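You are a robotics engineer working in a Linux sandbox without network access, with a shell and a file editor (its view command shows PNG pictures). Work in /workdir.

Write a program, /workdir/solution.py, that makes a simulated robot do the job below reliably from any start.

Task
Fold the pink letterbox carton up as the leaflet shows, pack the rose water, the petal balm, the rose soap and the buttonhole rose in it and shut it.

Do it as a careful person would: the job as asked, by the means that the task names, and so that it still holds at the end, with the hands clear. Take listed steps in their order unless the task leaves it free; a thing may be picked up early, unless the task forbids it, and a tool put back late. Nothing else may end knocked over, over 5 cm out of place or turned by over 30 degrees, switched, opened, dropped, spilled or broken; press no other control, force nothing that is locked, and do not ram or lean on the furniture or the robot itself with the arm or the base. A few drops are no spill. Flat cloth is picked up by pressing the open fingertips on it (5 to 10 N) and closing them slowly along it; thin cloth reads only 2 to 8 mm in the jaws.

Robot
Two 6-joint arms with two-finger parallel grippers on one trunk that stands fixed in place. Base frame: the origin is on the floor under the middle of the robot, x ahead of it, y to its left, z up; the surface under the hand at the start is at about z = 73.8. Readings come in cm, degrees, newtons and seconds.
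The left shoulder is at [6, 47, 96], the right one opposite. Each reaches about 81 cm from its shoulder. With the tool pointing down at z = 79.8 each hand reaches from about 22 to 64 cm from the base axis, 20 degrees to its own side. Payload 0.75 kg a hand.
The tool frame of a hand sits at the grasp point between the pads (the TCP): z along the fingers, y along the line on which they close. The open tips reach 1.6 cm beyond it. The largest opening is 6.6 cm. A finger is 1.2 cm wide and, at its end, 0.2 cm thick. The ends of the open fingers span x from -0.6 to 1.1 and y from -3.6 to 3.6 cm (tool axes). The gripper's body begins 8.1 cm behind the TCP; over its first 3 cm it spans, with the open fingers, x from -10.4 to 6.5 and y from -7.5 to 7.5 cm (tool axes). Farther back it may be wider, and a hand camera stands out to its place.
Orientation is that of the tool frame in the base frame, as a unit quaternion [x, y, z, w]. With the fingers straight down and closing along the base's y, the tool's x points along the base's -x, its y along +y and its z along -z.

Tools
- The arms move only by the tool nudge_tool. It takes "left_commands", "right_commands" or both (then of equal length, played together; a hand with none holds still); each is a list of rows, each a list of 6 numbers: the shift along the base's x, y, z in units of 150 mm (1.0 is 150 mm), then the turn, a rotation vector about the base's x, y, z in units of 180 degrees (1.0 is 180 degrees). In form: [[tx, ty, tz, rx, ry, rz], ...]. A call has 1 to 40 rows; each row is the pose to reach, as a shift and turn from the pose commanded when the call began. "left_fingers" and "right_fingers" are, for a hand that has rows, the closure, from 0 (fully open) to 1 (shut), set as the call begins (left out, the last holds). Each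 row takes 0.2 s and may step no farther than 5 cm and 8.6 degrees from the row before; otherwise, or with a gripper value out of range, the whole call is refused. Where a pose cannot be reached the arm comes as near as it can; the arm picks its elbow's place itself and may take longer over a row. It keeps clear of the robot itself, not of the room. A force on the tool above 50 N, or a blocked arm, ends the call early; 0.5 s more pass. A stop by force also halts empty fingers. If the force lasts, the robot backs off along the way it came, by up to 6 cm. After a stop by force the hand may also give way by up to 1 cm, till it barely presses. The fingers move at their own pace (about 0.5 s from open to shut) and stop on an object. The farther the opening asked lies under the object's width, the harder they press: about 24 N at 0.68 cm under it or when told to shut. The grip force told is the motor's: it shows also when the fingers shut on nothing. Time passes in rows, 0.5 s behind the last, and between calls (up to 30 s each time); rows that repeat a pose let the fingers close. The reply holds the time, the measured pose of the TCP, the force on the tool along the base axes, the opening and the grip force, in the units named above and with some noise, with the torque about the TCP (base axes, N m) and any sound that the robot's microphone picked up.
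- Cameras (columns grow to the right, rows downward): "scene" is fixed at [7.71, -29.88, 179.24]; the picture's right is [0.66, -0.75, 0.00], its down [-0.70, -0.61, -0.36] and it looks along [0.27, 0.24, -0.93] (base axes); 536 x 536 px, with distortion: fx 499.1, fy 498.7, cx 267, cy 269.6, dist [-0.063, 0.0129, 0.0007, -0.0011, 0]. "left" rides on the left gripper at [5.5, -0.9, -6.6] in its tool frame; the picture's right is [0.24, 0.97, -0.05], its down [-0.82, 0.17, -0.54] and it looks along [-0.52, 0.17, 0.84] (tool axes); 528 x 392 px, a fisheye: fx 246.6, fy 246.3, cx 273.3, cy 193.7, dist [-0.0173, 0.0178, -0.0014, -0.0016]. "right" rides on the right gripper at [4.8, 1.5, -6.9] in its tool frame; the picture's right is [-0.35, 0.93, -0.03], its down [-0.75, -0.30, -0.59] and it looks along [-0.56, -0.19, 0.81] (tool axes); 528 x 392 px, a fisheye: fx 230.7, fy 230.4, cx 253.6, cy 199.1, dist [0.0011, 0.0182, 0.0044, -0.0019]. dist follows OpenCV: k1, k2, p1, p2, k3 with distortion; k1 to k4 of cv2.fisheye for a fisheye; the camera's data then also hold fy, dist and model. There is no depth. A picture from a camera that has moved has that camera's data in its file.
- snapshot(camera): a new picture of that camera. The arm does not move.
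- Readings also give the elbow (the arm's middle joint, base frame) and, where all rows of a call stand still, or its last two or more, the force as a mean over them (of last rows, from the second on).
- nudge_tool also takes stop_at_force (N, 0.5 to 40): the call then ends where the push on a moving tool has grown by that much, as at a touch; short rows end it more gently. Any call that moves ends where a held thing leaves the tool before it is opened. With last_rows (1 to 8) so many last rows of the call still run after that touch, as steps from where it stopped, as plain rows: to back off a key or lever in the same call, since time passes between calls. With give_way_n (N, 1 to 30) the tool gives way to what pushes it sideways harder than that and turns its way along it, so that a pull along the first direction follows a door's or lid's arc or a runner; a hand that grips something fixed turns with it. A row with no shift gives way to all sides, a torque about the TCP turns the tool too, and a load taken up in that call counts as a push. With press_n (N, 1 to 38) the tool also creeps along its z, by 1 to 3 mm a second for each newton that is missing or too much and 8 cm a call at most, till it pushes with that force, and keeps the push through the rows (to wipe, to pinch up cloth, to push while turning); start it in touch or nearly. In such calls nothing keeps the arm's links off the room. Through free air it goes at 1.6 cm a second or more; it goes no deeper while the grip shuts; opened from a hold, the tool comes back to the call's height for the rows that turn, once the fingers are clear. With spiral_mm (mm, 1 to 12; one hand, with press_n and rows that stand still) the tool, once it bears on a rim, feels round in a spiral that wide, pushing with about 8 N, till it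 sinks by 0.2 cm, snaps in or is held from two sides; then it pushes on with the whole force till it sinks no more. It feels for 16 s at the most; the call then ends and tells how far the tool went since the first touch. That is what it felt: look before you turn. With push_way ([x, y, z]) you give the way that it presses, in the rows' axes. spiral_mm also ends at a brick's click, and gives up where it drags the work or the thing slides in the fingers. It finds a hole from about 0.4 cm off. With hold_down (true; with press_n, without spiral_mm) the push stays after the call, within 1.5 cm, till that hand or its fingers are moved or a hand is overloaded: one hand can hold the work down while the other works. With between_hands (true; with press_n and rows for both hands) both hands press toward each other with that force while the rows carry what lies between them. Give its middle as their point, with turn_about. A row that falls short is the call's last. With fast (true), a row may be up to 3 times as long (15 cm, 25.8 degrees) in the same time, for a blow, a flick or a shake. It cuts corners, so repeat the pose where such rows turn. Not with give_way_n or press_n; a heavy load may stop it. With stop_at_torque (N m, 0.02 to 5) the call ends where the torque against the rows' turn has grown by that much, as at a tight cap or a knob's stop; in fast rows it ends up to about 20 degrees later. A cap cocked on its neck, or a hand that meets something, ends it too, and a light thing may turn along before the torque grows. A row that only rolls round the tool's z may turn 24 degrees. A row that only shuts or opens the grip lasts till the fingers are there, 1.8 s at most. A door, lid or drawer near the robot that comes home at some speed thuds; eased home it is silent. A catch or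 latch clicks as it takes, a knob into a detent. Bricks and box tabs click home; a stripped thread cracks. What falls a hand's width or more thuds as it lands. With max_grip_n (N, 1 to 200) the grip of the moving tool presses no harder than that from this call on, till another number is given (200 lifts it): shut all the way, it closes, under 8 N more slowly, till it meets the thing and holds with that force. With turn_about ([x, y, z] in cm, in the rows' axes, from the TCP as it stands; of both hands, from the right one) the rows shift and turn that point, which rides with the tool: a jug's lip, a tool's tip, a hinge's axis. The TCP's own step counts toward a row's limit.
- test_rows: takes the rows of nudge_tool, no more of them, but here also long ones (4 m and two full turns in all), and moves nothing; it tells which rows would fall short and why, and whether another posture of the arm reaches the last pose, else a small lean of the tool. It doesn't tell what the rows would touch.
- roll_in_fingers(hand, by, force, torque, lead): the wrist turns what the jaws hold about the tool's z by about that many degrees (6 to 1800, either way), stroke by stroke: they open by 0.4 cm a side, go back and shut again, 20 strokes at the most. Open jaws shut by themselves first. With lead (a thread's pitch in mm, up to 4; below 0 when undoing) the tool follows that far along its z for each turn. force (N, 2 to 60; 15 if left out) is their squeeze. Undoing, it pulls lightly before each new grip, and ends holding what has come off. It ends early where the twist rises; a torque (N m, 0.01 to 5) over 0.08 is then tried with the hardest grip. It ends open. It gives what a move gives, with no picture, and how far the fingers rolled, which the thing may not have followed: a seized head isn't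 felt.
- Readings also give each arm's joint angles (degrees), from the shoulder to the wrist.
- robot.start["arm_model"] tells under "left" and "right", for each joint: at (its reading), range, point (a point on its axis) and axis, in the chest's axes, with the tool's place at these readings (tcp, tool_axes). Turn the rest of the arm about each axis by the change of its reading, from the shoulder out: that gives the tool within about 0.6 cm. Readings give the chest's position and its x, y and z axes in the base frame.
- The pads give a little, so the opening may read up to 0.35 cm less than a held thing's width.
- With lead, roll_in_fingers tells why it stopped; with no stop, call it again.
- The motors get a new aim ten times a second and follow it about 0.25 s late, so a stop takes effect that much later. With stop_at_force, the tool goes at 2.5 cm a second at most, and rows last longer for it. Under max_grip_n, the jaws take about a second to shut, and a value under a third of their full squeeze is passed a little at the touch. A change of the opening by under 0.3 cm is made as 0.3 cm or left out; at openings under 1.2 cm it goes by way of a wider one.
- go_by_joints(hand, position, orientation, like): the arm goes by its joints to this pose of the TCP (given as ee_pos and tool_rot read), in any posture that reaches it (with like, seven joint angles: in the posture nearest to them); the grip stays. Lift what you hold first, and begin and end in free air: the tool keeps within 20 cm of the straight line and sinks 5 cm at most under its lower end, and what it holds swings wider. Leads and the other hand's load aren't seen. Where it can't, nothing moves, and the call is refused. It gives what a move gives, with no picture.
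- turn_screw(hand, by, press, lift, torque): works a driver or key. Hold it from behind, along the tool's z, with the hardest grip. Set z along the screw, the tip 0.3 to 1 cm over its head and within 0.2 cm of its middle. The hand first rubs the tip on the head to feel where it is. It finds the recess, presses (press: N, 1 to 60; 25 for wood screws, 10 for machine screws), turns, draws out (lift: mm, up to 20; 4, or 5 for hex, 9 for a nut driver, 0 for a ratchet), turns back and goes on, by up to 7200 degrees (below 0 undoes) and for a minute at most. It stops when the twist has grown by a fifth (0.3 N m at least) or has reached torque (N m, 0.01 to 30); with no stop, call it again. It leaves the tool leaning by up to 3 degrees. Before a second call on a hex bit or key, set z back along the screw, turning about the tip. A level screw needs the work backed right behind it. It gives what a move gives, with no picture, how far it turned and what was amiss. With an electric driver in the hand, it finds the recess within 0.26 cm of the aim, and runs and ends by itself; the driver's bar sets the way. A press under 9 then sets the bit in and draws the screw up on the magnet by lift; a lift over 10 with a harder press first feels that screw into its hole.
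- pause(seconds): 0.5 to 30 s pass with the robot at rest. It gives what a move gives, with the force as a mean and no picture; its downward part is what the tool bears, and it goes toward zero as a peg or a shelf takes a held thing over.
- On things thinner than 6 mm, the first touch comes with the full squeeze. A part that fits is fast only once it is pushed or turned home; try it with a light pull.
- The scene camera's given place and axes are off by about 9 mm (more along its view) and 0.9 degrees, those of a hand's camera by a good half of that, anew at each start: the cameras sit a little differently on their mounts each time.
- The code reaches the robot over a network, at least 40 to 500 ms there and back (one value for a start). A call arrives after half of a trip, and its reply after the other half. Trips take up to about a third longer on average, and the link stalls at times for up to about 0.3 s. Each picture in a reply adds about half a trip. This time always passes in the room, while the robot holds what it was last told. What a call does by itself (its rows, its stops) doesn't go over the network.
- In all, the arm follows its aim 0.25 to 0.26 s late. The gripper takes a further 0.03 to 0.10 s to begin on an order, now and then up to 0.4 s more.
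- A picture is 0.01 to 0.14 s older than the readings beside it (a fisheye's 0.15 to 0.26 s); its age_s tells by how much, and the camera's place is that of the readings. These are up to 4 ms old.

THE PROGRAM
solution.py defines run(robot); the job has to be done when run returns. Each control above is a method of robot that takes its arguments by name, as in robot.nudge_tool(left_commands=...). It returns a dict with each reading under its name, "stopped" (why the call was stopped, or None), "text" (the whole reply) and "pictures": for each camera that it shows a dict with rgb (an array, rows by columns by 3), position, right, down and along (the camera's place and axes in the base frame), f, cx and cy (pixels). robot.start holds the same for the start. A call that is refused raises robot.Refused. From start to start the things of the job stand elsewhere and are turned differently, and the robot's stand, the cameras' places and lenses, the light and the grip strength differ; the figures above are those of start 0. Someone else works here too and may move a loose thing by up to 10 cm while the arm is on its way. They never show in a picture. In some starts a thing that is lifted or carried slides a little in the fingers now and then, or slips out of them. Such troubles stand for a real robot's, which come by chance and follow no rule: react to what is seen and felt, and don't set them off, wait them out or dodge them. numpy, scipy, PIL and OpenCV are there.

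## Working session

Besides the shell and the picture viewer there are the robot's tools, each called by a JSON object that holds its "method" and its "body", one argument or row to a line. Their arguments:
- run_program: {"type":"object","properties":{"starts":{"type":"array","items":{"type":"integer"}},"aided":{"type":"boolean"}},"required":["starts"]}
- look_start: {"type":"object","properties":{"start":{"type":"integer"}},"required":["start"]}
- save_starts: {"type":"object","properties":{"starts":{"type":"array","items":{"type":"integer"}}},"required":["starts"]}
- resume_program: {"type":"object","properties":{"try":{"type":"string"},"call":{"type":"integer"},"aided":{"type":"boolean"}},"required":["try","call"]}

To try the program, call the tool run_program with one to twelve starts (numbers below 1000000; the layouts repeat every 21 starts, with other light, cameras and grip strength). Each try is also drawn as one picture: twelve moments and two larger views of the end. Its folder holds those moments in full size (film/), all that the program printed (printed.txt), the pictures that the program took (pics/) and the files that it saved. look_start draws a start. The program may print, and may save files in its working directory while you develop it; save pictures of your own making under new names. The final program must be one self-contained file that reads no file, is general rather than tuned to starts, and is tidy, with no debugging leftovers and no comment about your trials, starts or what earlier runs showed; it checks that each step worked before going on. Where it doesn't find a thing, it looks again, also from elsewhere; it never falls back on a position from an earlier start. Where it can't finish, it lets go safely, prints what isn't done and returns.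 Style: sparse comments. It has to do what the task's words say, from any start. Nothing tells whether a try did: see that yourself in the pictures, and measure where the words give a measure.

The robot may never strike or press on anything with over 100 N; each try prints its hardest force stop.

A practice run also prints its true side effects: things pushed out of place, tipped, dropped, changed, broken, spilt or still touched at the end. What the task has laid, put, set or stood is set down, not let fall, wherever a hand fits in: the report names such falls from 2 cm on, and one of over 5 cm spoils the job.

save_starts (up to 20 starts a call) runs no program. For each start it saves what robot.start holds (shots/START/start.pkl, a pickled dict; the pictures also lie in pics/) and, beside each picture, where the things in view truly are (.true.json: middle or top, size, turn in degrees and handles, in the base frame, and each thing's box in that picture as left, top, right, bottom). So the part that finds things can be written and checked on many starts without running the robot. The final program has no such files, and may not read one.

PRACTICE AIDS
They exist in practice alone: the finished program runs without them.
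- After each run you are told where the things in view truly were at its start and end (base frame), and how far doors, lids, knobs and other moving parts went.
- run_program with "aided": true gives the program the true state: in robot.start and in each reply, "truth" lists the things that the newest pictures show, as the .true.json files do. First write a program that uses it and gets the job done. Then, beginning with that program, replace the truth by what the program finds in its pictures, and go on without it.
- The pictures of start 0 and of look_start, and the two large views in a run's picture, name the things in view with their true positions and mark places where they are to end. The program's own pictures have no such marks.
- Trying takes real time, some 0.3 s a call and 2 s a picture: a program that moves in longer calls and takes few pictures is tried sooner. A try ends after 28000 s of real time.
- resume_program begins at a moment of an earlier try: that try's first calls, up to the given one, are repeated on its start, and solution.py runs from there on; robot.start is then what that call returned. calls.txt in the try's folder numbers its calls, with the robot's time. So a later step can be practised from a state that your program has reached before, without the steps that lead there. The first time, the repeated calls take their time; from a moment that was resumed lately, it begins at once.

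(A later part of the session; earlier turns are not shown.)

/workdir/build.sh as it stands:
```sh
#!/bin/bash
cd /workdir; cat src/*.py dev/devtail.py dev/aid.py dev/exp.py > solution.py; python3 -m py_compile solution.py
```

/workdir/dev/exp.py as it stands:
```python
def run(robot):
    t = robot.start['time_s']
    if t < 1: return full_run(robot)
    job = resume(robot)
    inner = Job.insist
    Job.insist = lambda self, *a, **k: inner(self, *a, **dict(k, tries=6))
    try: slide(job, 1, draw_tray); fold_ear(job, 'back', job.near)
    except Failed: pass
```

View /workdir/runs/098_start119/film.png

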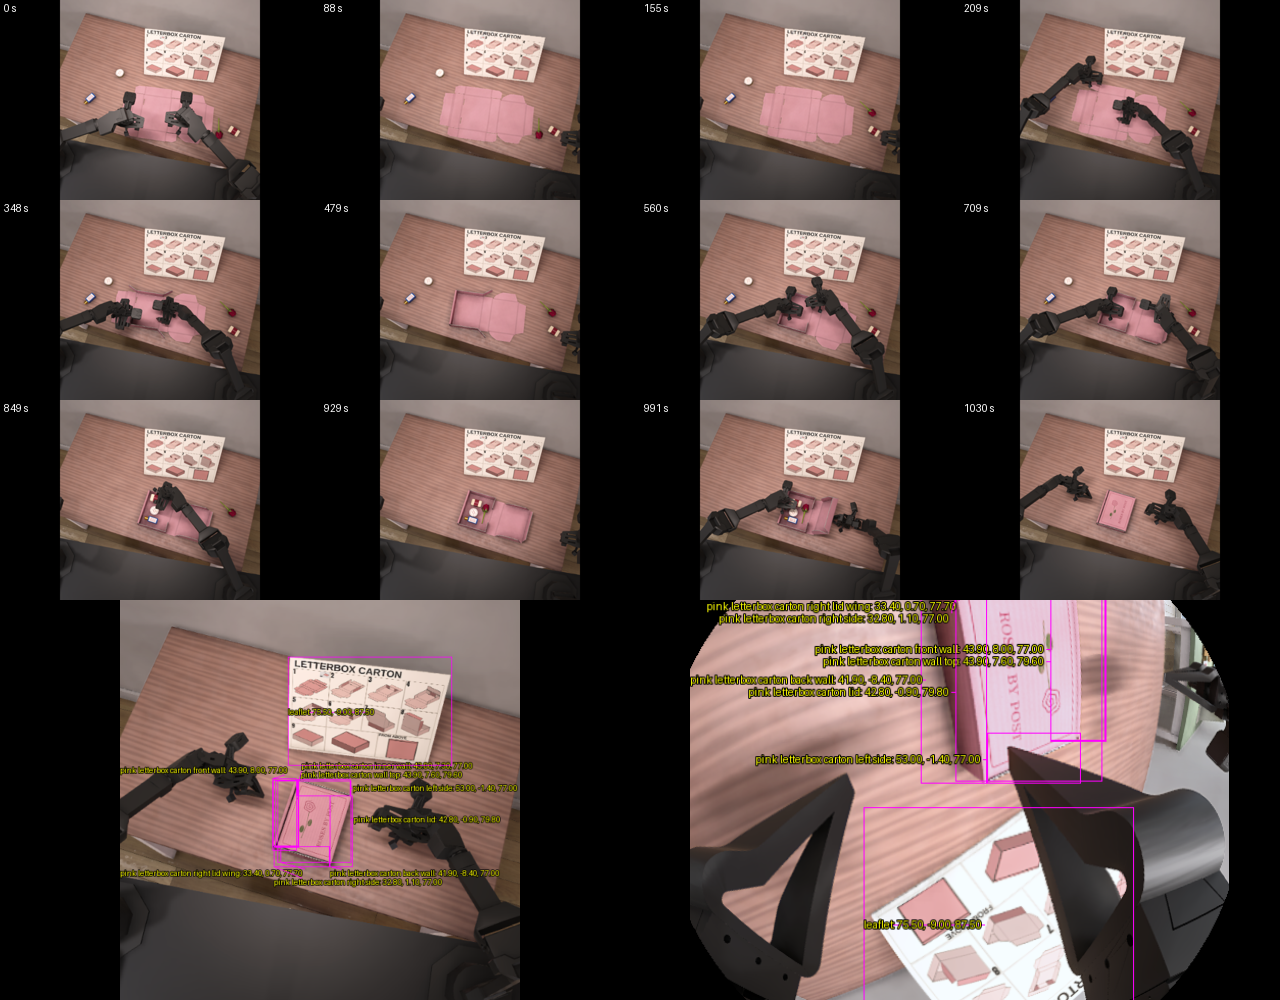

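```bash
cd /workdir && cat src/a_geometry.py src/c_blank.py src/e_calibrate.py src/f_track.py; grep -n '# dev' src/*.py | cut -c1-60
```

```text
"""Folds the letterbox carton, packs the four gifts in it and shuts it."""
import re
from contextlib import contextmanager, suppress
from functools import lru_cache, partial

import cv2
import numpy as np
from numpy.lib.stride_tricks import sliding_window_view
from scipy.optimize import least_squares
from scipy.spatial.transform import Rotation

HANDS = ('left', 'right')
SIDE = {'left': 1, 'right': -1}
REACH = 59.2
OPEN = 6.6


class Missed(Exception):
    """An attempt at a step went wrong."""


class Failed(Exception):
    """The job cannot be finished."""


# ---------------------------------------------------------------- geometry

def vec(*values):
    return np.array(values, float)


X, Y, UP = np.eye(3)


def unit(v):
    v = np.asarray(v, float)
    return v / np.linalg.norm(v)


def sin(deg):
    return np.sin(np.radians(deg))


def cos(deg):
    return np.cos(np.radians(deg))


def wrap(deg):
    return (deg + 180) % 360 - 180


def heading(v):
    return np.degrees(np.arctan2(v[1], v[0]))


def rot(axis, deg):
    x, y, z = axis
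    K = np.array([[0, -z, y], [z, 0, -x], [-y, x, 0]]) / np.sqrt(x * x + y * y + z * z)
    return np.eye(3) + sin(deg) * K + (1 - cos(deg)) * K @ K


def turn(rotvec):
    return Rotation.from_rotvec(rotvec, degrees=True).as_matrix()


def turn_of(R):
    return Rotation.from_matrix(R).as_rotvec(degrees=True)


def frame(z, x):
    z = unit(z)
    x = unit(x - z * (x @ z))
    return np.column_stack([x, np.cross(z, x), z])


def lean(way, deg):
    """Direction that points down, tipped by deg toward a level way."""
    return unit([way[0], way[1], 0]) * sin(deg) - UP * cos(deg)


def between(a, b, t):
    return a[0] + (b[0] - a[0]) * t, turn(turn_of(b[1] @ a[1].T) * t) @ a[1]


DOWN = frame(-UP, -X)


def shoulder(hand):
    return vec(6, 47 * SIDE[hand], 96)


def stretch(hand, p, R):
    return np.linalg.norm(p - 19.97 * R[:, 2] - shoulder(hand))


def joints(hand, p, R):
    w = p - 19.97 * R[:, 2] - shoulder(hand)
    a, b, d = 30.585, 30.0, np.clip(np.linalg.norm(w), 1, 60.58)
    crank = np.arctan2(5.955, 30)
    waist = heading(w)
    lift = np.degrees(np.arctan2(np.hypot(w[0], w[1]), w[2]) - np.arccos((a * a + d * d - b * b) / (2 * a * d)) - crank)
    bend = np.degrees(np.pi - np.arccos((a * a + b * b - d * d) / (2 * a * b)) + crank)
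    M = (rot(UP, waist) @ rot(Y, lift + bend)).T @ R
    return vec(waist, lift, bend, heading(M[:, 2]), np.degrees(np.arccos(np.clip(M[2, 2], -1, 1))), heading([-M[2, 0], M[2, 1]]))


def arm_chain(hand, q):
    """Elbow, wrist, TCP and tool axes at the joint angles q."""
    upper = rot(UP, q[0]) @ rot(Y, q[1])
    fore = upper @ rot(Y, q[2])
    R = fore @ rot(UP, q[3]) @ rot(Y, q[4]) @ rot(UP, q[5])
    elbow = shoulder(hand) + upper @ vec(5.955, 0, 30)
    wrist = elbow + 30 * fore[:, 2]
    return elbow, wrist, wrist + 19.97 * R[:, 2], R


# ---------------------------------------------------------------- cameras

class View:
    """A picture together with its camera."""

    def __init__(self, picture):
        self.rgb = np.asarray(picture['rgb'], np.float32)
        self.p = vec(*picture['position'])
        self.R = Rotation.from_matrix(np.column_stack([picture[k] for k in ('right', 'down', 'along')])).as_matrix()
        self.f = vec(picture['f'], picture.get('fy', picture['f']))
        self.c = vec(picture['cx'], picture['cy'])
        self.fisheye = picture.get('model') == 'fisheye'
        self.dist = np.r_[picture.get('dist', []), np.zeros(5)]

    def moved(self, shift, rotvec, about):
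        other = View.__new__(View)
        other.__dict__.update(self.__dict__)
        R = turn(rotvec)
        other.p, other.R = R @ (self.p - about) + about + shift, R @ self.R
        return other

    def _lens(self, c):
        d = self.dist
        if self.fisheye:
            r = np.hypot(c[..., 0], c[..., 1]) + 1e-9
            t = np.minimum(np.arctan2(r, c[..., 2]), 1.6)
            return c[..., :2] * (t * (1 + t ** 2 * (d[0] + t ** 2 * (d[1] + t ** 2 * (d[2] + t ** 2 * d[3])))) / r)[..., None]
        depth = np.maximum(c[..., 2], 1e-3)
        a, b = c[..., 0] / depth, c[..., 1] / depth
        r2 = np.minimum(a * a + b * b, 2.0)
        k = 1 + r2 * (d[0] + r2 * (d[1] + r2 * d[4]))
        return np.stack([a * k + 2 * d[2] * a * b + d[3] * (r2 + 2 * a * a), b * k + d[2] * (r2 + 2 * b * b) + 2 * d[3] * a * b], -1)

    def project(self, points):
        return self._lens((points - self.p) @ self.R) * self.f + self.c

    def rays(self, pixels):
        goal = (np.asarray(pixels, float) - self.c) / self.f
        m = goal.copy()
        for _ in range(8):
            r = np.linalg.norm(m, axis=-1, keepdims=True) + 1e-9
            c = np.concatenate([m * np.sin(r) / r, np.cos(r)] if self.fisheye else [m, np.ones_like(r)], -1)
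            m = m + goal - self._lens(c)
        return (c / np.linalg.norm(c, axis=-1, keepdims=True)) @ self.R.T

    def on_level(self, pixels, z):
        d = self.rays(pixels)
        return self.p + d * ((z - self.p[2]) / np.minimum(d[..., 2:], -1e-3))


def sample(image, pixels, outside=0, nearest=False):
    uv = np.asarray(pixels, np.float32)
    return cv2.remap(image, uv[..., 0], uv[..., 1], cv2.INTER_NEAREST if nearest else cv2.INTER_LINEAR, borderValue=outside)


# ---------------------------------------------------------------- finding the flat blank

def robot_mask(view):
    """Where the picture shows the black robot or nothing."""
    red = cv2.blur(view.rgb[..., 0], (3, 3))
    dark = (red < 0.3 * np.percentile(red, 97)).astype(np.uint8)
    size = 11 if view.fisheye else 5
    return cv2.dilate(cv2.morphologyEx(dark, cv2.MORPH_OPEN, np.ones((size, size))), np.ones((size - 2, size - 2)))


def find_blank(view, table):
    """Coarse pose of the blank, by matching its outline with a top view of the table."""
    xs, ys = np.arange(-10, 100, 0.5), np.arange(-85, 85, 0.5)
    ground = np.stack([*np.meshgrid(xs, ys), np.full((len(ys), len(xs)), table)], -1)
    pixels = view.project(ground)
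    top = np.log(sample(cv2.GaussianBlur(view.rgb, (0, 0), 1), pixels) + 12)
    seen = cv2.erode(1 - sample(robot_mask(view), pixels, 1, True), np.ones((7, 7)))
    tone = cv2.GaussianBlur(top @ np.float32([1, -2, 1.6]), (0, 0), 1)
    slope = np.dstack([cv2.Sobel(tone, cv2.CV_32F, 1, 0), cv2.Sobel(tone, cv2.CV_32F, 0, 1)])
    slope *= (seen / np.maximum(np.linalg.norm(slope, axis=2), 0.6))[..., None]
    best = (-1, None)
    for yaw in range(0, 360, 2):
        R = rot(UP, yaw)
        cell = np.round(2 * EDGE_AT[~EDGE_CREASE] @ R.T).astype(int) + 72
        pattern = np.zeros((145, 145, 2), np.float32)
        np.add.at(pattern, (cell[:, 1], cell[:, 0]), -(EDGE_OUT[~EDGE_CREASE] @ R.T)[:, :2])
        _, score, _, (i, j) = cv2.minMaxLoc(cv2.matchTemplate(slope, pattern, cv2.TM_CCORR) / len(cell))
        if score > best[0]:
            best = (score, Carton((xs[i + 72], ys[j + 72], table), yaw))
    return best


def fit_camera(view, carton, about, start=np.zeros(6), spans=(30, 30, 20, 12, 8, 5, 3, 3)):
    """Shift and turn of the camera that lay the flat blank's outline on the picture, its information and its support."""
    tone = cv2.GaussianBlur(view.rgb @ np.float32([0.3, 0, 0.7]), (0, 0), 0.7)
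    mask = robot_mask(view)
    P, N, _ = (a[~EDGE_CREASE] for a in carton.edges())
    prior = np.diag(np.repeat([1.5, 4.0], 3) ** -2.0)
    x = start.copy()
    for span in spans:
        cam = view.moved(x[:3], x[3:], about)
        Q = P + UP * HALF * np.where(((cam.p - P) * N).sum(1) > 0, -1, 1)[:, None]
        uv = cam.project(Q)
        n = (cam.project(Q + 0.05 * np.cross(UP, N)) - uv)[:, ::-1] * [1, -1]
        n /= np.linalg.norm(n, axis=1, keepdims=True) + 1e-9
        n *= np.sign(((cam.project(Q + 0.05 * N) - uv) * n).sum(1))[:, None]
        s = np.arange(-span - 1, span + 1.01, 0.5)
        line = uv[:, None] + s[:, None] * n[:, None]
        profile, hidden = sample(tone, line), sample(mask, line, 1, True) > 0
        drop = (profile[:, :-4] - profile[:, 4:]) * ~(hidden[:, :-4] | hidden[:, 4:])
        k = (drop * np.exp(-0.5 * (s[2:-2] / span) ** 2)).argmax(1).clip(1, len(s) - 6)
        a, b, c = (drop[np.arange(len(k)), k + j] for j in (-1, 0, 1))
        found = uv + n * (s[k + 2] + 0.5 * np.clip(0.5 * (a - c) / np.minimum(a - 2 * b + c, -1e-3), -1, 1))[:, None]
        ok = b > 0.07 * np.percentile(tone, 97)

        def miss(x):
            return ((view.moved(x[:3], x[3:], about).project(Q[ok]) - found[ok]) * n[ok]).sum(1)

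        for _ in range(3):
            r = miss(x)
            J = np.stack([(miss(x + 1e-3 * e) - r) / 1e-3 for e in np.eye(6)], 1)
            w = 1 / (max(0.6, span / 5) ** 2 + r * r)
            information = J.T @ (J * w[:, None]) + prior
            x = x - np.linalg.solve(information, J.T @ (w * r) + prior @ x)
    visible = ~hidden[:, len(s) // 2]
    return x, information, (abs(miss(x)) < 1.5).sum() / max(visible.sum(), 100)


# ---------------------------------------------------------------- calibration

def hand_axes(hand, p, z, roll=0):
    """Tool axes with the fingers along z; at roll 0 the hand camera is on the shoulder's side."""
    return frame(z, rot(UP, roll) @ ((shoulder(hand) - p) * [1, 1, 0]))


def parked(hand, x=30, y=45):
    return vec(x, y * SIDE[hand], 106), DOWN


def survey_poses(hand, carton):
    middle = carton.at(0, 6, 0)
    middle[1] = SIDE[hand] * min(SIDE[hand] * middle[1], 6)
    for ahead, aside, height, out, across, roll in (
            (-2, 10, 22, 10, 0, 0), (-8, 10, 13, -10, 20, 60), (2, 8, 12, 15, 25, 110), (-6, -4, 12, 38, 5, 70),
            (4, 0, 13, 40, -15, 10), (-8, -2, 11, 30, -25, -50), (0, 6, 12, 25, -20, -110), (2, 16, 13, -5, -15, -70),
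            (-8, 6, 10, 20, 15, -40), (-4, 12, 9, 5, -25, 30)):
        p = middle + vec(ahead, aside * SIDE[hand], height)
        p[0] = max(p[0], 32)
        way = unit((p - shoulder(hand)) * [1, 1, 0])
        choices = [hand_axes(hand, p, rot(way, across * SIDE[hand]) @ lean(way, out - less), roll * SIDE[hand]) for less in range(0, 50, 5)]
        R = next((R for R in choices if joints(hand, p, R)[4] > 22), choices[-1])
        yield p - way * max(0, stretch(hand, p, R) - 57), R


def solve_calibration(rig, blank, sights):
    """Fit both arms' offsets, their cameras' mounts and the blank's place to the camera poses seen against the blank."""
    def apply(x):
        for k, arm in enumerate(rig.arms.values()):
            arm.offsets, arm.shift, arm.mount = np.split(x[4 + 15 * k:19 + 15 * k], [6, 9])
        return Carton(blank.origin + x[:3], blank.yaw + x[3])

    def misses(x):
        carton, rows = apply(x), []
        for hand, q, tool_p, tool_R, weight in sights:
            arm = rig.arms[hand]
            _, _, p, R = arm_chain(hand, q + arm.offsets)
            shift = p + arm.shift + R @ arm.mount[:3] - carton.at(*tool_p)
            rows.append(weight @ np.r_[shift, turn_of(R @ turn(arm.mount[3:]) @ (carton.R @ tool_R).T)])
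        return np.r_[np.concatenate(rows), x / spread]

    spread = np.r_[[5] * 4, ([0.5, 0.5, 0.5, 3, 3, 3] + [0.4] * 3 + [0.7] * 3 + [0.5] * 3) * 2]
    fit = least_squares(misses, np.zeros(34), loss='soft_l1')
    DEV['calfit'] = fit.x, np.linalg.norm(fit.fun[:-34].reshape(-1, 6), axis=1)  # dev
    return apply(fit.x)


def survey(rig, scene, blank):
    """Calibrate the arms and all three cameras against the blank; gives its place."""
    for arm in rig.arms.values():
        arm.offsets, arm.shift, arm.mount = np.zeros(6), np.zeros(3), np.zeros(6)
    x, _, _ = fit_camera(scene, blank, blank.origin, spans=(8, 8, 5, 3, 3))
    scene = scene.moved(x[:3], x[3:], blank.origin)
    sights, carton = [], blank
    for hand, arm in rig.arms.items():
        for k, pose in enumerate(survey_poses(hand, blank)):
            if rig.move({hand: arm.route(pose, 0)[1:]}, step=4):
                rig.go(hand, pose)
            view = rig.picture(hand)
            guess = arm.true_view(view)
            R = guess.R @ view.R.T
            start = np.r_[guess.p - R @ (view.p - arm.raw[0]) - arm.raw[0], turn_of(R)]
            x, information, support = fit_camera(view, carton, arm.raw[0], start)
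            for nudge in np.r_[np.eye(6)[:2], -np.eye(6)[:2]] * 2.5:
                if support < 0.7:
                    x, information, support = max((x, information, support), fit_camera(view, carton, arm.raw[0], start + nudge),
                                                  key=lambda fit: fit[2])
            DEV.setdefault('cal', []).append((hand, view, arm.raw, arm.sent, arm.going.copy(), x, support, arm.opening))  # dev
            if support > 0.6:
                weight = np.linalg.cholesky(np.linalg.inv(np.linalg.inv(information) + np.diag(np.repeat([0.06, 0.15], 3) ** 2))).T
                sights.append((hand, arm.q, carton.local(arm.raw[0] + x[:3]), carton.R.T @ turn(x[3:]) @ arm.raw[1], weight))
            if sights and k in (0, 2, 5, 9):
                carton = solve_calibration(rig, blank, sights)
        if rig.move({hand: arm.route(parked(hand), 0)}, step=4):
            rig.go(hand, parked(hand))
    rig.scene = scene.moved(carton.origin - blank.origin, UP * (carton.yaw - blank.yaw), blank.origin)
    return carton


def calibrate(rig):
    """Find the blank and survey it; begin anew, with the arms elsewhere, if it is hidden or has been moved meanwhile."""
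    for aside in (45, 60, 32, 45):
        for hand in HANDS:
            rig.go(hand, parked(hand, 30, aside))
        scene = rig.picture('scene')
        score, blank = find_blank(scene, 74.2)
        if score > 0.25:
            carton = survey(rig, scene, blank)
            if carton.apart(track([rig.view('scene')], [1], carton, [{}], 10)) < 0.4:
                return carton
    raise Failed('the flat carton is not to be seen lying still')


# ---------------------------------------------------------------- following the carton as it is folded

def panel_map():
    """Which panel covers each square millimetre of the blank."""
    image = np.full((560, 330), -1, np.int32)
    for k, outline in enumerate(OUTLINES):
        cv2.fillPoly(image, [np.round(10 * outline + [165, 210]).astype(np.int32)], k)
    return image


PANEL_MAP = panel_map()
LIMITS = {('front',): (0, 90), ('top',): (0, 90), ('inner',): (0, 120), ('top', 'inner'): (0, 180), ('back',): (0, 89),
          ('back', 'lid'): (0, 181), ('side+',): (0, 110), ('side-',): (0, 110)}


class Sight:
    """The edges in a picture, as fields of doubled directions: a fine and a coarse one."""

    def __init__(self, view):
        self.view = view
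        tone = cv2.GaussianBlur(np.log(view.rgb + 20), (0, 0), 0.8) @ np.float32([[0.33, 2, 0], [0.33, -2, -2], [0.33, 0, 2]])
        a, b = cv2.Sobel(tone, -1, 1, 0), cv2.Sobel(tone, -1, 0, 1)
        clear = 1 - robot_mask(view).astype(np.float32)
        field = np.dstack([(b * b - a * a).sum(2), -2 * (a * b).sum(2), (a * a + b * b).sum(2)])
        field *= (clear / (cv2.GaussianBlur(field[..., 2], (0, 0), 2) + 0.05))[..., None]
        self.fields = [np.dstack([size * (cv2.GaussianBlur(field, (0, 0), size) - cv2.GaussianBlur(field, (0, 0), 3 * size + 2)), clear])
                       for size in ((1.6, 4) if view.fisheye else (1, 1.6))]

    def edges(self, carton):
        """The carton's edges that the camera should see: their places, and what the fields count for there."""
        eye = self.view.p
        P, out, normal = carton.edges()
        t, R = (np.float32(part) for part in zip(*carton.poses.values()))
        start, along = np.float32((eye - t)[:, None] @ R), np.cross(normal, out)
        facing = np.sign(start[:, 0, 2])
        cut = ~EDGE_CREASE & (((eye - P) * out).sum(1) > 0)
        brow = EDGE_CREASE & (facing[EDGE_PANEL] != facing[EDGE_BEYOND])
        bent = EDGE_CREASE & ((normal * R[EDGE_BEYOND, :, 2]).sum(1) < 0.75)
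        aside = np.cross(along, eye - P)
        face = HALF * facing[EDGE_PANEL, None] * np.where(brow[:, None], aside / np.linalg.norm(aside, axis=1, keepdims=True), normal)
        k, P = np.r_[np.arange(len(P)), np.flatnonzero(cut)], np.vstack([P + face, (P - face)[cut]])
        rays = np.float32(P - eye) @ R
        reach = -start[..., 2] / (rays[..., 2] + 1e-9)
        met = sample(PANEL_MAP, 10 * (start[..., :2] + reach[..., None] * rays[..., :2]) + np.float32([165, 210]), -1, True)
        hidden = (met == np.arange(len(t))[:, None]) & (met != EDGE_PANEL[k]) & (reach > 0) & (reach < 1 - 0.2 / np.linalg.norm(P - eye, axis=1))
        k, P = k[~hidden.any(0)], P[~hidden.any(0)]
        pixels = self.view.project(P)
        u, v = 10 * (self.view.project(P + 0.05 * along[k]) - pixels).T
        length, strength = np.hypot(u, v) + 1e-9, np.select([brow, bent, EDGE_CREASE, cut], [0.5, 0.35, 0.1, 0.7], 1)[k]
        weight = strength * np.minimum(1, length / 4) / self.crowding(pixels, strength * np.minimum(length, 6))
        return P, np.column_stack([(u * u - v * v) / length ** 2, 2 * u * v / length ** 2, 0.5 * cut[k], -0.2 * ~EDGE_CREASE[k]]) * weight[:, None]

    def crowding(self, pixels, lengths):
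        """How many of the model's edges fall on the same line of the picture."""
        size = 2.5 if self.view.fisheye else 1.5
        cells = np.clip(pixels / size, -5, 400)
        cells -= cells.min(0, initial=400) // 1 - 3
        image = np.zeros(cells.max(0, initial=0).astype(int)[::-1] + 5, np.float32)
        np.add.at(image, tuple(np.round(cells).astype(int).T[::-1]), lengths * 2.5 / size)
        return np.maximum(1, sample(cv2.GaussianBlur(image, (5, 5), 1), np.vstack([cells, (0, 0)])[None])[0, :-1])

    def support(self, carton, coarse=0, offset=0):
        P, weights = self.edges(carton)
        return (sample(self.fields[coarse], self.view.project(P)[None] + offset) * weights).sum() if len(P) else 0.0

    def agreement(self, carton):
        """The support as a share of what the edges in clear view could give."""
        P, weights = self.edges(carton)
        fields = sample(self.fields[0], self.view.project(P)[None])[0]
        return (fields * weights)[:, :2].sum() / (np.hypot(*weights.T[:2]) @ fields[:, 3] + 5)

    def search(self, carton, reach):
        """The place within that reach where the carton fits the picture best."""
        steps = np.arange(-reach, reach + 0.1, 0.5)
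        shifts = np.stack(np.meshgrid(steps, steps, 0), -1).reshape(-1, 1, 3)
        best = (-np.inf, carton)
        for twist in 1.5 * np.arange(-2 * reach, 2 * reach + 1):
            P, weights = (part[::3] for part in self.edges(Carton(carton.origin, carton.yaw + twist, carton.angles)))
            scores = (sample(self.fields[1], self.view.project(P + shifts)) * weights).sum((1, 2))
            if scores.max() > best[0]:
                best = scores.max(), Carton(carton.origin + shifts[scores.argmax(), 0], carton.yaw + twist, carton.angles)
        return best[1]


def track(views, trust, before, outcomes, moved):
    """The carton as the pictures show it. It may have moved that far; the outcomes list likely angles of the creases just worked."""
    def state(c):
        return vec(*c.origin[:2], c.yaw, *c.angles.values(), *np.zeros(6))

    def shape(x):
        return Carton((*x[:2], before.origin[2]), x[2], dict(zip(NAMES[1:], x[3:])))

    def score(x, coarse=1):
        carton = shape(x)
        odd = 0.05 * np.minimum(abs(x - new), abs(x - old) + 15).sum() + 1.5 * (x[-6:] ** 2) @ [3, 3, 1, 1, 1, 1]
        for names, (low, high) in LIMITS.items():
            angle = sum(carton.angles[name] for name in names)
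            odd += 10 * max(0, low - angle, angle - high)
        return sum(w * sight.support(carton, coarse, offset) for w, sight, offset in zip(trust, sights, x[-6:].reshape(3, 2))) - odd

    def ways(name):
        """Steps that turn a panel with, and without, the one that hangs on it."""
        children = [axis[child] for child in worked if PANELS[child][0] == name and PANELS[child][2] == PANELS[name][2]]
        return [axis[name] * {'back': 1.5, 'lid': 1.5, 'front': 2.5}.get(name, 4)] + [4 * (axis[name] - child) for child in children]

    def climb(x, steps, coarse):
        best = score(x, coarse)
        for step in steps:
            for way in (step, -step):
                while (value := score(x + way, coarse)) > best:
                    x, best = x + way, value
        return x

    sights, worked = [Sight(view) for view in views], [name for name in NAMES if name in outcomes[0]]
    old, new = state(before), state(before.folded(outcomes[0]))
    steps = np.eye(len(old))
    axis = dict(zip(NAMES[1:], steps[3:]))
    place, bends, fits = [0.25 * steps[0], 0.25 * steps[1], 0.8 * steps[2]], [step for name in worked for step in ways(name)], []
    for x in [state(before.folded(outcomes[0] | outcome)) for outcome in outcomes] + [old] * bool(worked):
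        x = max((climb(start, place, 1) for start in (x, state(sights[0].search(shape(x), moved)))), key=score)
        fits.append(climb(x, 2 * (bends + place), 1))
        for name in worked:
            now, ends = x @ axis[name], (old @ axis[name], new @ axis[name])
            x = max([x] + [x + axis[name] * (a - now) for a in np.arange(min(ends) - 12, max(ends) + 25, 3) if abs(a - now) < 50], key=score)
        fits.append(climb(x, 2 * (bends + place), 1))
    return shape(climb(max(fits, key=score), [step / n for n in (2, 4) for step in [*place, *2 * steps[-6:], *bends, *place]], 0))


src/e_calibrate.py:45:    DEV['calfit'] = fit.x, np.linalg.n
src/e_calibrate.py:69:            DEV.setdefault('cal', []).
src/i_fold.py:29:    print('  level', (hand.arm.lag[2] - 0.4
src/i_fold.py:89:        print('  side', short.round(2), (ha
```

```bash
cd /workdir && sed -i '/# dev$/d' src/*.py && cat > final.sh <<'E'
#!/bin/bash
cd /workdir; cat src/*.py > solution.py; python3 -m py_compile solution.py; grep -nE 'DEV|open\(|pickle' solution.py
E
chmod +x final.sh; ./build.sh
```

```text
(no output)
```

{"method": "run_program", "body": {
  "starts": [210,211,213,215,216,217,116,225,226,229,230],
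  "aided": true
}}

```text
start 210: the program ran to its end; ended at 1109 s after 460 calls; force stops 0; side effects: none; picture: runs/101_start210/film.png
truly, at the start (base frame, cm): pink letterbox carton middle [32.7, -0.8, 73.9], turned 143.0 degrees; rose water middle [26.4, -57.4, 75.0], turned -42.0 degrees; pink letterbox carton inside top [32.6, -0.9, 74.1], turned 143.0 degrees; petal balm middle [57.7, 19.9, 75.0], turned 92.0 degrees; rose soap middle [45.4, 25.6, 74.9], turned -136.0 degrees; buttonhole rose middle [46.5, -42.0, 76.5], turned -131.0 degrees; pink letterbox carton front wall middle [39.2, 7.9, 73.9], turned to -0.0 degrees (shut 90.0, open 0.0); pink letterbox carton wall top middle [41.0, 10.3, 73.9], turned to -0.0 degrees (shut 90.0, open 0.0); pink letterbox carton inner wall middle [42.7, 12.6, 73.9], turned to -0.0 degrees (shut 90.0, open 0.0); pink letterbox carton right front ear middle [28.9, 15.5, 73.9], turned to -0.0 degrees (shut 90.0, open 0.0); pink letterbox carton right side middle [22.4, 6.9, 73.9], turned to 0.0 degrees (shut 90.0, open 0.0); pink letterbox carton left front ear middle [49.4, 0.1, 73.9], turned to -0.0 degrees (shut 90.0, open 0.0); pink letterbox carton left side middle [43.0, -8.5, 73.9], turned to 0.0 degrees (shut 90.0, open 0.0); pink letterbox carton left lid wing middle [29.3, -25.0, 73.9], turned to 0.0 degrees (shut 90.0, open 0.0); pink letterbox carton left back ear middle [36.5, -17.1, 73.9], turned to 0.0 degrees (shut 90.0, open 0.0); pink letterbox carton back wall middle [26.2, -9.5, 73.9], turned to -0.0 degrees (shut 90.0, open 0.0)
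truly, at the end (base frame, cm): pink letterbox carton wall top middle [43.5, 8.4, 79.2], turned to 91.2 degrees (shut 90.0, open 0.0); pink letterbox carton front wall middle [43.6, 8.7, 76.6], turned to 89.5 degrees (shut 90.0, open 0.0); pink letterbox carton lid flap middle [43.4, 7.6, 77.0], turned to 87.4 degrees (shut 90.0, open 0.0); pink letterbox carton inner wall middle [43.4, 8.0, 76.6], turned to 88.0 degrees (shut 90.0, open 0.0); pink letterbox carton back wall middle [40.8, -7.5, 76.6], turned to 87.6 degrees (shut 90.0, open 0.0); pink letterbox carton lid middle [42.0, -0.1, 79.3], turned to 92.3 degrees (shut 90.0, open 0.0); pink letterbox carton right lid wing middle [32.7, 1.9, 77.2], turned to 95.1 degrees (shut 90.0, open 0.0); pink letterbox carton left side middle [52.2, -1.1, 76.6], turned to 89.5 degrees (shut 90.0, open 0.0); pink letterbox carton right side middle [32.1, 2.4, 76.6], turned to 89.7 degrees (shut 90.0, open 0.0); leaflet middle [72.0, -22.0, 87.1], turned -100.0 degrees
truly, parts that move: pink letterbox carton front wall turns from 90 (shut) to 0 (open) degrees: -0 at the start, -0 to 90.5 on the way, 89.5 at the end; pink letterbox carton wall top turns from 90 (shut) to 0 (open) degrees: -0 at the start, -0 to 98.4 on the way, 91.2 at the end; pink letterbox carton inner wall turns from 90 (shut) to 0 (open) degrees: -0 at the start, -0 to 109.9 on the way, 88 at the end; pink letterbox carton right front ear turns from 90 (shut) to 0 (open) degrees: -0 at the start, -67.9 to 148.1 on the way, 89.6 at the end; pink letterbox carton right side turns from 90 (shut) to 0 (open) degrees: 0 at the start, 0 to 159.3 on the way, 89.7 at the end; pink letterbox carton left front ear turns from 90 (shut) to 0 (open) degrees: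 -0 at the start, -59.7 to 149.4 on the way, 89.6 at the end; pink letterbox carton left side turns from 90 (shut) to 0 (open) degrees: 0 at the start, 0 to 157.1 on the way, 89.5 at the end; pink letterbox carton left lid wing turns from 90 (shut) to 0 (open) degrees: 0 at the start, 0 to 165.7 on the way, 95.7 at the end
The carton is folded, packed and shut.

start 211: the program ran to its end; ended at 1007 s after 440 calls; force stops 0; side effects: none; picture: runs/101_start211/film.png
truly, at the start (base frame, cm): pink letterbox carton middle [42.7, 27.4, 74.7], turned 154.0 degrees; rose water middle [31.5, 52.7, 75.8], turned 176.0 degrees; pink letterbox carton inside top [42.6, 27.3, 74.9], turned 154.0 degrees; petal balm middle [36.4, -21.4, 75.9], turned 84.0 degrees; rose soap middle [39.7, 62.1, 75.7], turned -145.0 degrees; buttonhole rose middle [59.8, -15.8, 76.8], turned -38.0 degrees; pink letterbox carton lid flap middle [29.0, -0.4, 74.7], turned to 0.0 degrees (shut 90.0, open 0.0); pink letterbox carton lid middle [33.4, 8.5, 74.7], turned to 0.0 degrees (shut 90.0, open 0.0); pink letterbox carton right lid wing middle [22.7, 13.3, 74.7], turned to 0.0 degrees (shut 90.0, open 0.0); pink letterbox carton left lid wing middle [43.8, 3.0, 74.7], turned to 0.0 degrees (shut 90.0, open 0.0); pink letterbox carton back wall middle [37.9, 17.7, 74.7], turned to -0.0 degrees (shut 90.0, open 0.0); pink letterbox carton right back ear middle [26.4, 23.4, 74.7], turned to 0.0 degrees (shut 90.0, open 0.0); pink letterbox carton right front ear middle [35.9, 42.7, 74.7], turned to -0.0 degrees (shut 90.0, open 0.0); pink letterbox carton right side middle [31.1, 33.1, 74.7], turned to 0.0 degrees (shut 90.0, open 0.0); pink letterbox carton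 left back ear middle [49.4, 12.1, 74.7], turned to 0.0 degrees (shut 90.0, open 0.0); pink letterbox carton front wall middle [47.4, 37.2, 74.7], turned to -0.0 degrees (shut 90.0, open 0.0)
truly, at the end (base frame, cm): pink letterbox carton wall top middle [44.3, 9.0, 80.0], turned to 90.1 degrees (shut 90.0, open 0.0); pink letterbox carton front wall middle [44.3, 9.3, 77.4], turned to 89.5 degrees (shut 90.0, open 0.0); pink letterbox carton inner wall middle [44.2, 8.6, 77.4], turned to 89.1 degrees (shut 90.0, open 0.0); pink letterbox carton lid flap middle [44.1, 8.2, 77.6], turned to 86.7 degrees (shut 90.0, open 0.0); pink letterbox carton lid middle [42.6, 0.6, 79.9], turned to 93.0 degrees (shut 90.0, open 0.0); pink letterbox carton back wall middle [41.2, -6.8, 77.4], turned to 87.7 degrees (shut 90.0, open 0.0); pink letterbox carton right lid wing middle [33.2, 2.7, 77.9], turned to 91.1 degrees (shut 90.0, open 0.0); pink letterbox carton left side middle [52.7, -0.7, 77.4], turned to 89.6 degrees (shut 90.0, open 0.0); pink letterbox carton right side middle [32.8, 3.2, 77.4], turned to 89.6 degrees (shut 90.0, open 0.0); leaflet middle [74.0, 17.8, 87.9], turned -80.0 degrees
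truly, parts that move: pink letterbox carton lid flap turns from 90 (shut) to 0 (open) degrees: 0 at the start, -18.9 to 121 on the way, 86.7 at the end; pink letterbox carton lid turns from 90 (shut) to 0 (open) degrees: 0 at the start, -0.2 to 93 on the way, 93 at the end; pink letterbox carton right lid wing turns from 90 (shut) to 0 (open) degrees: 0 at the start, 0 to 158.6 on the way, 91.1 at the end; pink letterbox carton left lid wing turns from 90 (shut) to 0 (open) degrees: 0 at the start, 0 to 162.1 on the way, 93.4 at the end; pink letterbox carton back wall turns from 90 (shut) to 0 (open) degrees: -0 at the start, -0.2 to 90.5 on the way, 87.7 at the end; pink letterbox carton right back ear turns from 90 (shut) to 0 (open) degrees: 0 at the start, -73.8 to 153.9 on the way, 89.4 at the end; pink letterbox carton right front ear turns from 90 (shut) to 0 (open) degrees: -0 at the start, -67.6 to 149.2 on the way, 89.6 at the end; pink letterbox carton right side turns from 90 (shut) to 0 (open) degrees: 0 at the start, 0 to 159.5 on the way, 89.6 at the end
The carton is folded, packed and shut.

start 213: the program ran to its end; ended at 1205 s after 524 calls; force stops 2, the hardest at 50 N; side effects: none; picture: runs/101_start213/film.png
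truly, at the start (base frame, cm): pink letterbox carton middle [36.4, -15.2, 73.6], turned 149.0 degrees; rose water middle [44.1, 21.2, 74.7], turned -162.0 degrees; pink letterbox carton inside top [36.4, -15.4, 73.8], turned 149.0 degrees; petal balm middle [32.8, 20.6, 74.7], turned -156.0 degrees; rose soap middle [23.6, -54.5, 74.6], turned -84.0 degrees; buttonhole rose middle [48.1, -55.6, 76.1], turned -109.0 degrees; pink letterbox carton right front ear middle [31.1, 0.6, 73.6], turned to -0.0 degrees (shut 90.0, open 0.0); pink letterbox carton right side middle [25.5, -8.6, 73.6], turned to 0.0 degrees (shut 90.0, open 0.0); pink letterbox carton front wall middle [42.1, -6.0, 73.6], turned to -0.0 degrees (shut 90.0, open 0.0); pink letterbox carton wall top middle [43.6, -3.4, 73.6], turned to -0.0 degrees (shut 90.0, open 0.0); pink letterbox carton inner wall middle [45.1, -0.9, 73.6], turned to -0.0 degrees (shut 90.0, open 0.0); pink letterbox carton right back ear middle [19.9, -17.8, 73.6], turned to 0.0 degrees (shut 90.0, open 0.0); pink letterbox carton back wall middle [30.8, -24.5, 73.6], turned to -0.0 degrees (shut 90.0, open 0.0); pink letterbox carton left lid wing middle [35.4, -39.7, 73.6], turned to 0.0 degrees (shut 90.0, open 0.0); pink letterbox carton left front ear middle [53.0, -12.7, 73.6], turned to -0.0 degrees (shut 90.0, open 0.0); pink letterbox carton left side middle [47.4, -21.9, 73.6], turned to 0.0 degrees (shut 90.0, open 0.0)
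truly, at the end (base frame, cm): pink letterbox carton wall top middle [43.9, 8.5, 78.9], turned to 88.3 degrees (shut 90.0, open 0.0); pink letterbox carton front wall middle [44.0, 8.9, 76.3], turned to 89.5 degrees (shut 90.0, open 0.0); pink letterbox carton lid flap middle [43.8, 7.7, 76.7], turned to 87.4 degrees (shut 90.0, open 0.0); pink letterbox carton inner wall middle [43.9, 8.2, 76.3], turned to 90.9 degrees (shut 90.0, open 0.0); pink letterbox carton back wall middle [41.4, -7.4, 76.3], turned to 87.6 degrees (shut 90.0, open 0.0); pink letterbox carton lid middle [42.6, 0.1, 78.9], turned to 92.3 degrees (shut 90.0, open 0.0); pink letterbox carton left side middle [52.7, -0.8, 76.3], turned to 89.6 degrees (shut 90.0, open 0.0); pink letterbox carton right lid wing middle [33.1, 2.0, 76.9], turned to 91.2 degrees (shut 90.0, open 0.0); pink letterbox carton right side middle [32.6, 2.4, 76.3], turned to 89.5 degrees (shut 90.0, open 0.0); leaflet middle [71.6, -22.6, 86.7], turned -108.0 degrees
truly, parts that move: pink letterbox carton right front ear turns from 90 (shut) to 0 (open) degrees: -0 at the start, -67.3 to 146.5 on the way, 89.6 at the end; pink letterbox carton right side turns from 90 (shut) to 0 (open) degrees: 0 at the start, 0 to 159.2 on the way, 89.5 at the end; pink letterbox carton front wall turns from 90 (shut) to 0 (open) degrees: -0 at the start, -0 to 90.5 on the way, 89.5 at the end; pink letterbox carton wall top turns from 90 (shut) to 0 (open) degrees: -0 at the start, -0 to 93 on the way, 88.3 at the end; pink letterbox carton inner wall turns from 90 (shut) to 0 (open) degrees: -0 at the start, -0 to 113.4 on the way, 90.9 at the end; pink letterbox carton right back ear turns from 90 (shut) to 0 (open) degrees: 0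 at the start, -72.7 to 162.1 on the way, 89.5 at the end; pink letterbox carton back wall turns from 90 (shut) to 0 (open) degrees: -0 at the start, -0.2 to 90.1 on the way, 87.6 at the end; pink letterbox carton left lid wing turns from 90 (shut) to 0 (open) degrees: 0 at the start, 0 to 165.8 on the way, 95.6 at the end
The carton is folded, packed and shut.

start 215: the program ran to its end; ended at 987 s after 433 calls; force stops 0; side effects: none; picture: runs/101_start215/film.png
truly, at the start (base frame, cm): pink letterbox carton middle [46.7, 16.4, 75.1], turned -176.0 degrees; rose water middle [43.8, 45.6, 76.3], turned -16.0 degrees; pink letterbox carton inside top [46.7, 16.2, 75.2], turned -176.0 degrees; petal balm middle [42.4, -26.8, 76.2], turned 101.0 degrees; rose soap middle [34.4, 42.5, 76.1], turned -104.0 degrees; buttonhole rose middle [68.0, -11.1, 77.6], turned -90.0 degrees; pink letterbox carton right lid wing middle [36.5, -5.8, 75.1], turned to 0.0 degrees (shut 90.0, open 0.0); pink letterbox carton right back ear middle [34.7, 4.8, 75.1], turned to 0.0 degrees (shut 90.0, open 0.0); pink letterbox carton lid middle [48.2, -4.7, 75.1], turned to 0.0 degrees (shut 90.0, open 0.0); pink letterbox carton right front ear middle [33.1, 26.2, 75.1], turned to -0.0 degrees (shut 90.0, open 0.0); pink letterbox carton lid flap middle [48.9, -14.5, 75.1], turned to 0.0 degrees (shut 90.0, open 0.0); pink letterbox carton front wall middle [45.9, 27.2, 75.1], turned to -0.0 degrees (shut 90.0, open 0.0); pink letterbox carton wall top middle [45.7, 30.2, 75.1], turned to -0.0 degrees (shut 90.0, open 0.0); pink letterbox carton back wall middle [47.4, 5.6, 75.1], turned to -0.0 degrees (shut 90.0, open 0.0); pink letterbox carton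 inner wall middle [45.5, 33.1, 75.1], turned to -0.0 degrees (shut 90.0, open 0.0); pink letterbox carton right side middle [33.9, 15.5, 75.1], turned to 0.0 degrees (shut 90.0, open 0.0)
truly, at the end (base frame, cm): pink letterbox carton middle [43.7, -0.2, 75.1], turned 170.0 degrees; pink letterbox carton wall top middle [45.1, 7.5, 80.4], turned to 90.7 degrees (shut 90.0, open 0.0); pink letterbox carton front wall middle [45.2, 7.8, 77.8], turned to 89.5 degrees (shut 90.0, open 0.0); pink letterbox carton lid flap middle [45.0, 6.7, 78.3], turned to 87.6 degrees (shut 90.0, open 0.0); pink letterbox carton inner wall middle [45.0, 7.1, 77.8], turned to 88.5 degrees (shut 90.0, open 0.0); pink letterbox carton lid middle [43.5, -0.9, 80.4], turned to 92.1 degrees (shut 90.0, open 0.0); pink letterbox carton back wall middle [42.2, -8.4, 77.8], turned to 87.6 degrees (shut 90.0, open 0.0); pink letterbox carton right lid wing middle [34.2, 1.1, 78.4], turned to 92.9 degrees (shut 90.0, open 0.0); pink letterbox carton left side middle [53.7, -2.1, 77.8], turned to 89.5 degrees (shut 90.0, open 0.0); pink letterbox carton right side middle [33.7, 1.6, 77.8], turned to 89.6 degrees (shut 90.0, open 0.0); leaflet middle [82.5, 18.4, 88.2], turned -96.0 degrees
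truly, parts that move: pink letterbox carton right lid wing turns from 90 (shut) to 0 (open) degrees: 0 at the start, 0 to 161.8 on the way, 92.9 at the end; pink letterbox carton right back ear turns from 90 (shut) to 0 (open) degrees: 0 at the start, -73.1 to 158 on the way, 90.5 at the end; pink letterbox carton lid turns from 90 (shut) to 0 (open) degrees: 0 at the start, -0.3 to 92.1 on the way, 92.1 at the end; pink letterbox carton right front ear turns from 90 (shut) to 0 (open) degrees: -0 at the start, -67.6 to 148 on the way, 89.6 at the end; pink letterbox carton lid flap turns from 90 (shut) to 0 (open) degrees: 0 at the start, -18.9 to 122 on the way, 87.6 at the end; pink letterbox carton front wall turns from 90 (shut) to 0 (open) degrees: -0 at the start, -0 to 90.5 on the way, 89.5 at the end; pink letterbox carton wall top turns from 90 (shut) to 0 (open) degrees: -0 at the start, -0 to 97.5 on the way, 90.7 at the end; pink letterbox carton back wall turns from 90 (shut) to 0 (open) degrees: -0 at the start, -0.2 to 90.5 on the way, 87.6 at the end
The carton is folded, packed and shut.

start 216: the program ran to its end; ended at 1537 s after 725 calls; force stops 0; side effects: petal balm was let fall 3 cm into its place; picture: runs/101_start216/film.png
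truly, at the start (base frame, cm): pink letterbox carton middle [43.1, -16.2, 75.0], turned -5.0 degrees; rose water middle [67.7, 18.5, 76.1], turned 51.0 degrees; pink letterbox carton inside top [43.1, -16.1, 75.1], turned -5.0 degrees; petal balm middle [27.4, -35.7, 76.1], turned -78.0 degrees; rose soap middle [33.7, 18.3, 75.9], turned -154.0 degrees; buttonhole rose middle [40.9, -50.9, 77.4], turned -90.0 degrees; pink letterbox carton left lid wing middle [33.4, 6.3, 75.0], turned to 0.0 degrees (shut 90.0, open 0.0); pink letterbox carton left back ear middle [31.3, -4.3, 75.0], turned to 0.0 degrees (shut 90.0, open 0.0); pink letterbox carton lid middle [45.1, 4.8, 75.0], turned to 0.0 degrees (shut 90.0, open 0.0); pink letterbox carton back wall middle [44.1, -5.4, 75.0], turned to -0.0 degrees (shut 90.0, open 0.0); pink letterbox carton lid flap middle [46.0, 14.6, 75.0], turned to 0.0 degrees (shut 90.0, open 0.0); pink letterbox carton left side middle [30.3, -15.0, 75.0], turned to 0.0 degrees (shut 90.0, open 0.0); pink letterbox carton right lid wing middle [56.8, 4.0, 75.0], turned to 0.0 degrees (shut 90.0, open 0.0); pink letterbox carton wall top middle [41.7, -30.0, 75.0], turned to -0.0 degrees (shut 90.0, open 0.0); pink letterbox carton inner wall middle [41.5, -32.9, 75.0], turned to -0.0 degrees (shut 90.0, open 0.0); pink letterbox carton front wall middle [42.0, -27.0, 75.0], turned to -0.0 degrees (shut 90.0, open 0.0)
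truly, at the end (base frame, cm): pink letterbox carton middle [43.1, 0.1, 75.0], turned 8.0 degrees; rose water middle [48.5, 1.6, 76.4], turned -83.0 degrees; pink letterbox carton inside top [43.1, 0.3, 75.1], turned 8.0 degrees; petal balm middle [27.5, -33.8, 77.2], turned -128.0 degrees; rose soap middle [37.4, 2.1, 76.2], turned 97.0 degrees; buttonhole rose middle [43.2, -3.4, 77.7], turned -76.0 degrees; pink letterbox carton lid flap middle [39.3, 29.0, 79.4], turned to 68.2 degrees (shut 90.0, open 0.0); pink letterbox carton left lid wing middle [30.9, 19.8, 78.3], turned to 94.5 degrees (shut 90.0, open 0.0); pink letterbox carton lid middle [40.4, 21.0, 76.2], turned to 6.3 degrees (shut 90.0, open 0.0); pink letterbox carton right lid wing middle [49.8, 22.3, 78.3], turned to 94.6 degrees (shut 90.0, open 0.0)
truly, parts that move: pink letterbox carton left lid wing turns from 90 (shut) to 0 (open) degrees: 0 at the start, 0 to 164.1 on the way, 94.5 at the end; pink letterbox carton left back ear turns from 90 (shut) to 0 (open) degrees: 0 at the start, -73.9 to 161.5 on the way, 93.1 at the end; pink letterbox carton lid turns from 90 (shut) to 0 (open) degrees: 0 at the start, -0.1 to 84.2 on the way, 6.3 at the end; pink letterbox carton back wall turns from 90 (shut) to 0 (open) degrees: -0 at the start, -0.4 to 83.5 on the way, 1.8 at the end; pink letterbox carton lid flap turns from 90 (shut) to 0 (open) degrees: 0 at the start, -18.6 to 121 on the way, 68.2 at the end; pink letterbox carton left side turns from 90 (shut) to 0 (open) degrees: 0 at the start, 0 to 159.6 on the way, 89.6 at the end; pink letterbox carton right lid wing turns from 90 (shut) to 0 (open) degrees: 0 at the start, 0 to 163.9 on the way, 94.6 at the end; pink letterbox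 carton wall top turns from 90 (shut) to 0 (open) degrees: -0 at the start, -0 to 97.7 on the way, 92 at the end
Not done: packing the gifts, shutting the lid (could not pack).

start 217: the program ran to its end; ended at 991 s after 436 calls; force stops 0; side effects: none; picture: runs/101_start217/film.png
truly, at the start (base frame, cm): pink letterbox carton middle [40.9, -14.8, 74.7], turned -11.0 degrees; rose water middle [56.4, 27.9, 75.8], turned 93.0 degrees; pink letterbox carton inside top [40.9, -14.6, 74.8], turned -11.0 degrees; petal balm middle [33.7, 30.3, 75.8], turned 159.0 degrees; rose soap middle [31.5, -52.2, 75.7], turned -176.0 degrees; buttonhole rose middle [54.8, -52.4, 77.1], turned -68.0 degrees; pink letterbox carton left lid wing middle [33.4, 8.5, 74.7], turned to 0.0 degrees (shut 90.0, open 0.0); pink letterbox carton left back ear middle [30.3, -1.8, 74.7], turned to 0.0 degrees (shut 90.0, open 0.0); pink letterbox carton lid middle [44.8, 6.0, 74.7], turned to 0.0 degrees (shut 90.0, open 0.0); pink letterbox carton back wall middle [42.9, -4.1, 74.7], turned to -0.0 degrees (shut 90.0, open 0.0); pink letterbox carton lid flap middle [46.7, 15.7, 74.7], turned to 0.0 degrees (shut 90.0, open 0.0); pink letterbox carton inner wall middle [37.8, -31.2, 74.7], turned to -0.0 degrees (shut 90.0, open 0.0); pink letterbox carton wall top middle [38.3, -28.4, 74.7], turned to -0.0 degrees (shut 90.0, open 0.0); pink letterbox carton front wall middle [38.9, -25.4, 74.7], turned to -0.0 degrees (shut 90.0, open 0.0); pink letterbox carton left side middle [28.3, -12.4, 74.7], turned to 0.0 degrees (shut 90.0, open 0.0); pink letterbox carton left front ear middle [26.3, -23.0, 74.7], turned to -0.0 degrees (shut 90.0, open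 0.0)
truly, at the end (base frame, cm): pink letterbox carton wall top middle [44.4, -8.9, 80.0], turned to 89.4 degrees (shut 90.0, open 0.0); pink letterbox carton front wall middle [44.5, -9.2, 77.4], turned to 89.5 degrees (shut 90.0, open 0.0); pink letterbox carton lid flap middle [44.3, -8.1, 77.9], turned to 87.6 degrees (shut 90.0, open 0.0); pink letterbox carton inner wall middle [44.3, -8.5, 77.4], turned to 89.8 degrees (shut 90.0, open 0.0); pink letterbox carton lid middle [42.9, -0.5, 80.0], turned to 92.1 degrees (shut 90.0, open 0.0); pink letterbox carton back wall middle [41.6, 7.0, 77.4], turned to 87.6 degrees (shut 90.0, open 0.0); pink letterbox carton left lid wing middle [33.5, -2.5, 78.0], turned to 92.0 degrees (shut 90.0, open 0.0); pink letterbox carton right side middle [53.0, 0.6, 77.4], turned to 89.8 degrees (shut 90.0, open 0.0); pink letterbox carton left side middle [33.0, -3.0, 77.4], turned to 89.6 degrees (shut 90.0, open 0.0); leaflet middle [75.0, -20.1, 87.8], turned -101.0 degrees
truly, parts that move: pink letterbox carton left lid wing turns from 90 (shut) to 0 (open) degrees: 0 at the start, 0 to 160.2 on the way, 92 at the end; pink letterbox carton left back ear turns from 90 (shut) to 0 (open) degrees: 0 at the start, -72.4 to 153.9 on the way, 89.5 at the end; pink letterbox carton lid turns from 90 (shut) to 0 (open) degrees: 0 at the start, -0.2 to 92.1 on the way, 92.1 at the end; pink letterbox carton back wall turns from 90 (shut) to 0 (open) degrees: -0 at the start, -0.1 to 90.5 on the way, 87.6 at the end; pink letterbox carton lid flap turns from 90 (shut) to 0 (open) degrees: 0 at the start, -18.8 to 121.1 on the way, 87.6 at the end; pink letterbox carton inner wall turns from 90 (shut) to 0 (open) degrees: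 -0 at the start, -0.1 to 113.5 on the way, 89.8 at the end; pink letterbox carton wall top turns from 90 (shut) to 0 (open) degrees: -0 at the start, -0 to 95.9 on the way, 89.4 at the end; pink letterbox carton front wall turns from 90 (shut) to 0 (open) degrees: -0 at the start, -0 to 90.5 on the way, 89.5 at the end
The carton is folded, packed and shut.

start 116: the program ran to its end; ended at 1028 s after 417 calls; force stops 0; side effects: none; picture: runs/101_start116/film.png
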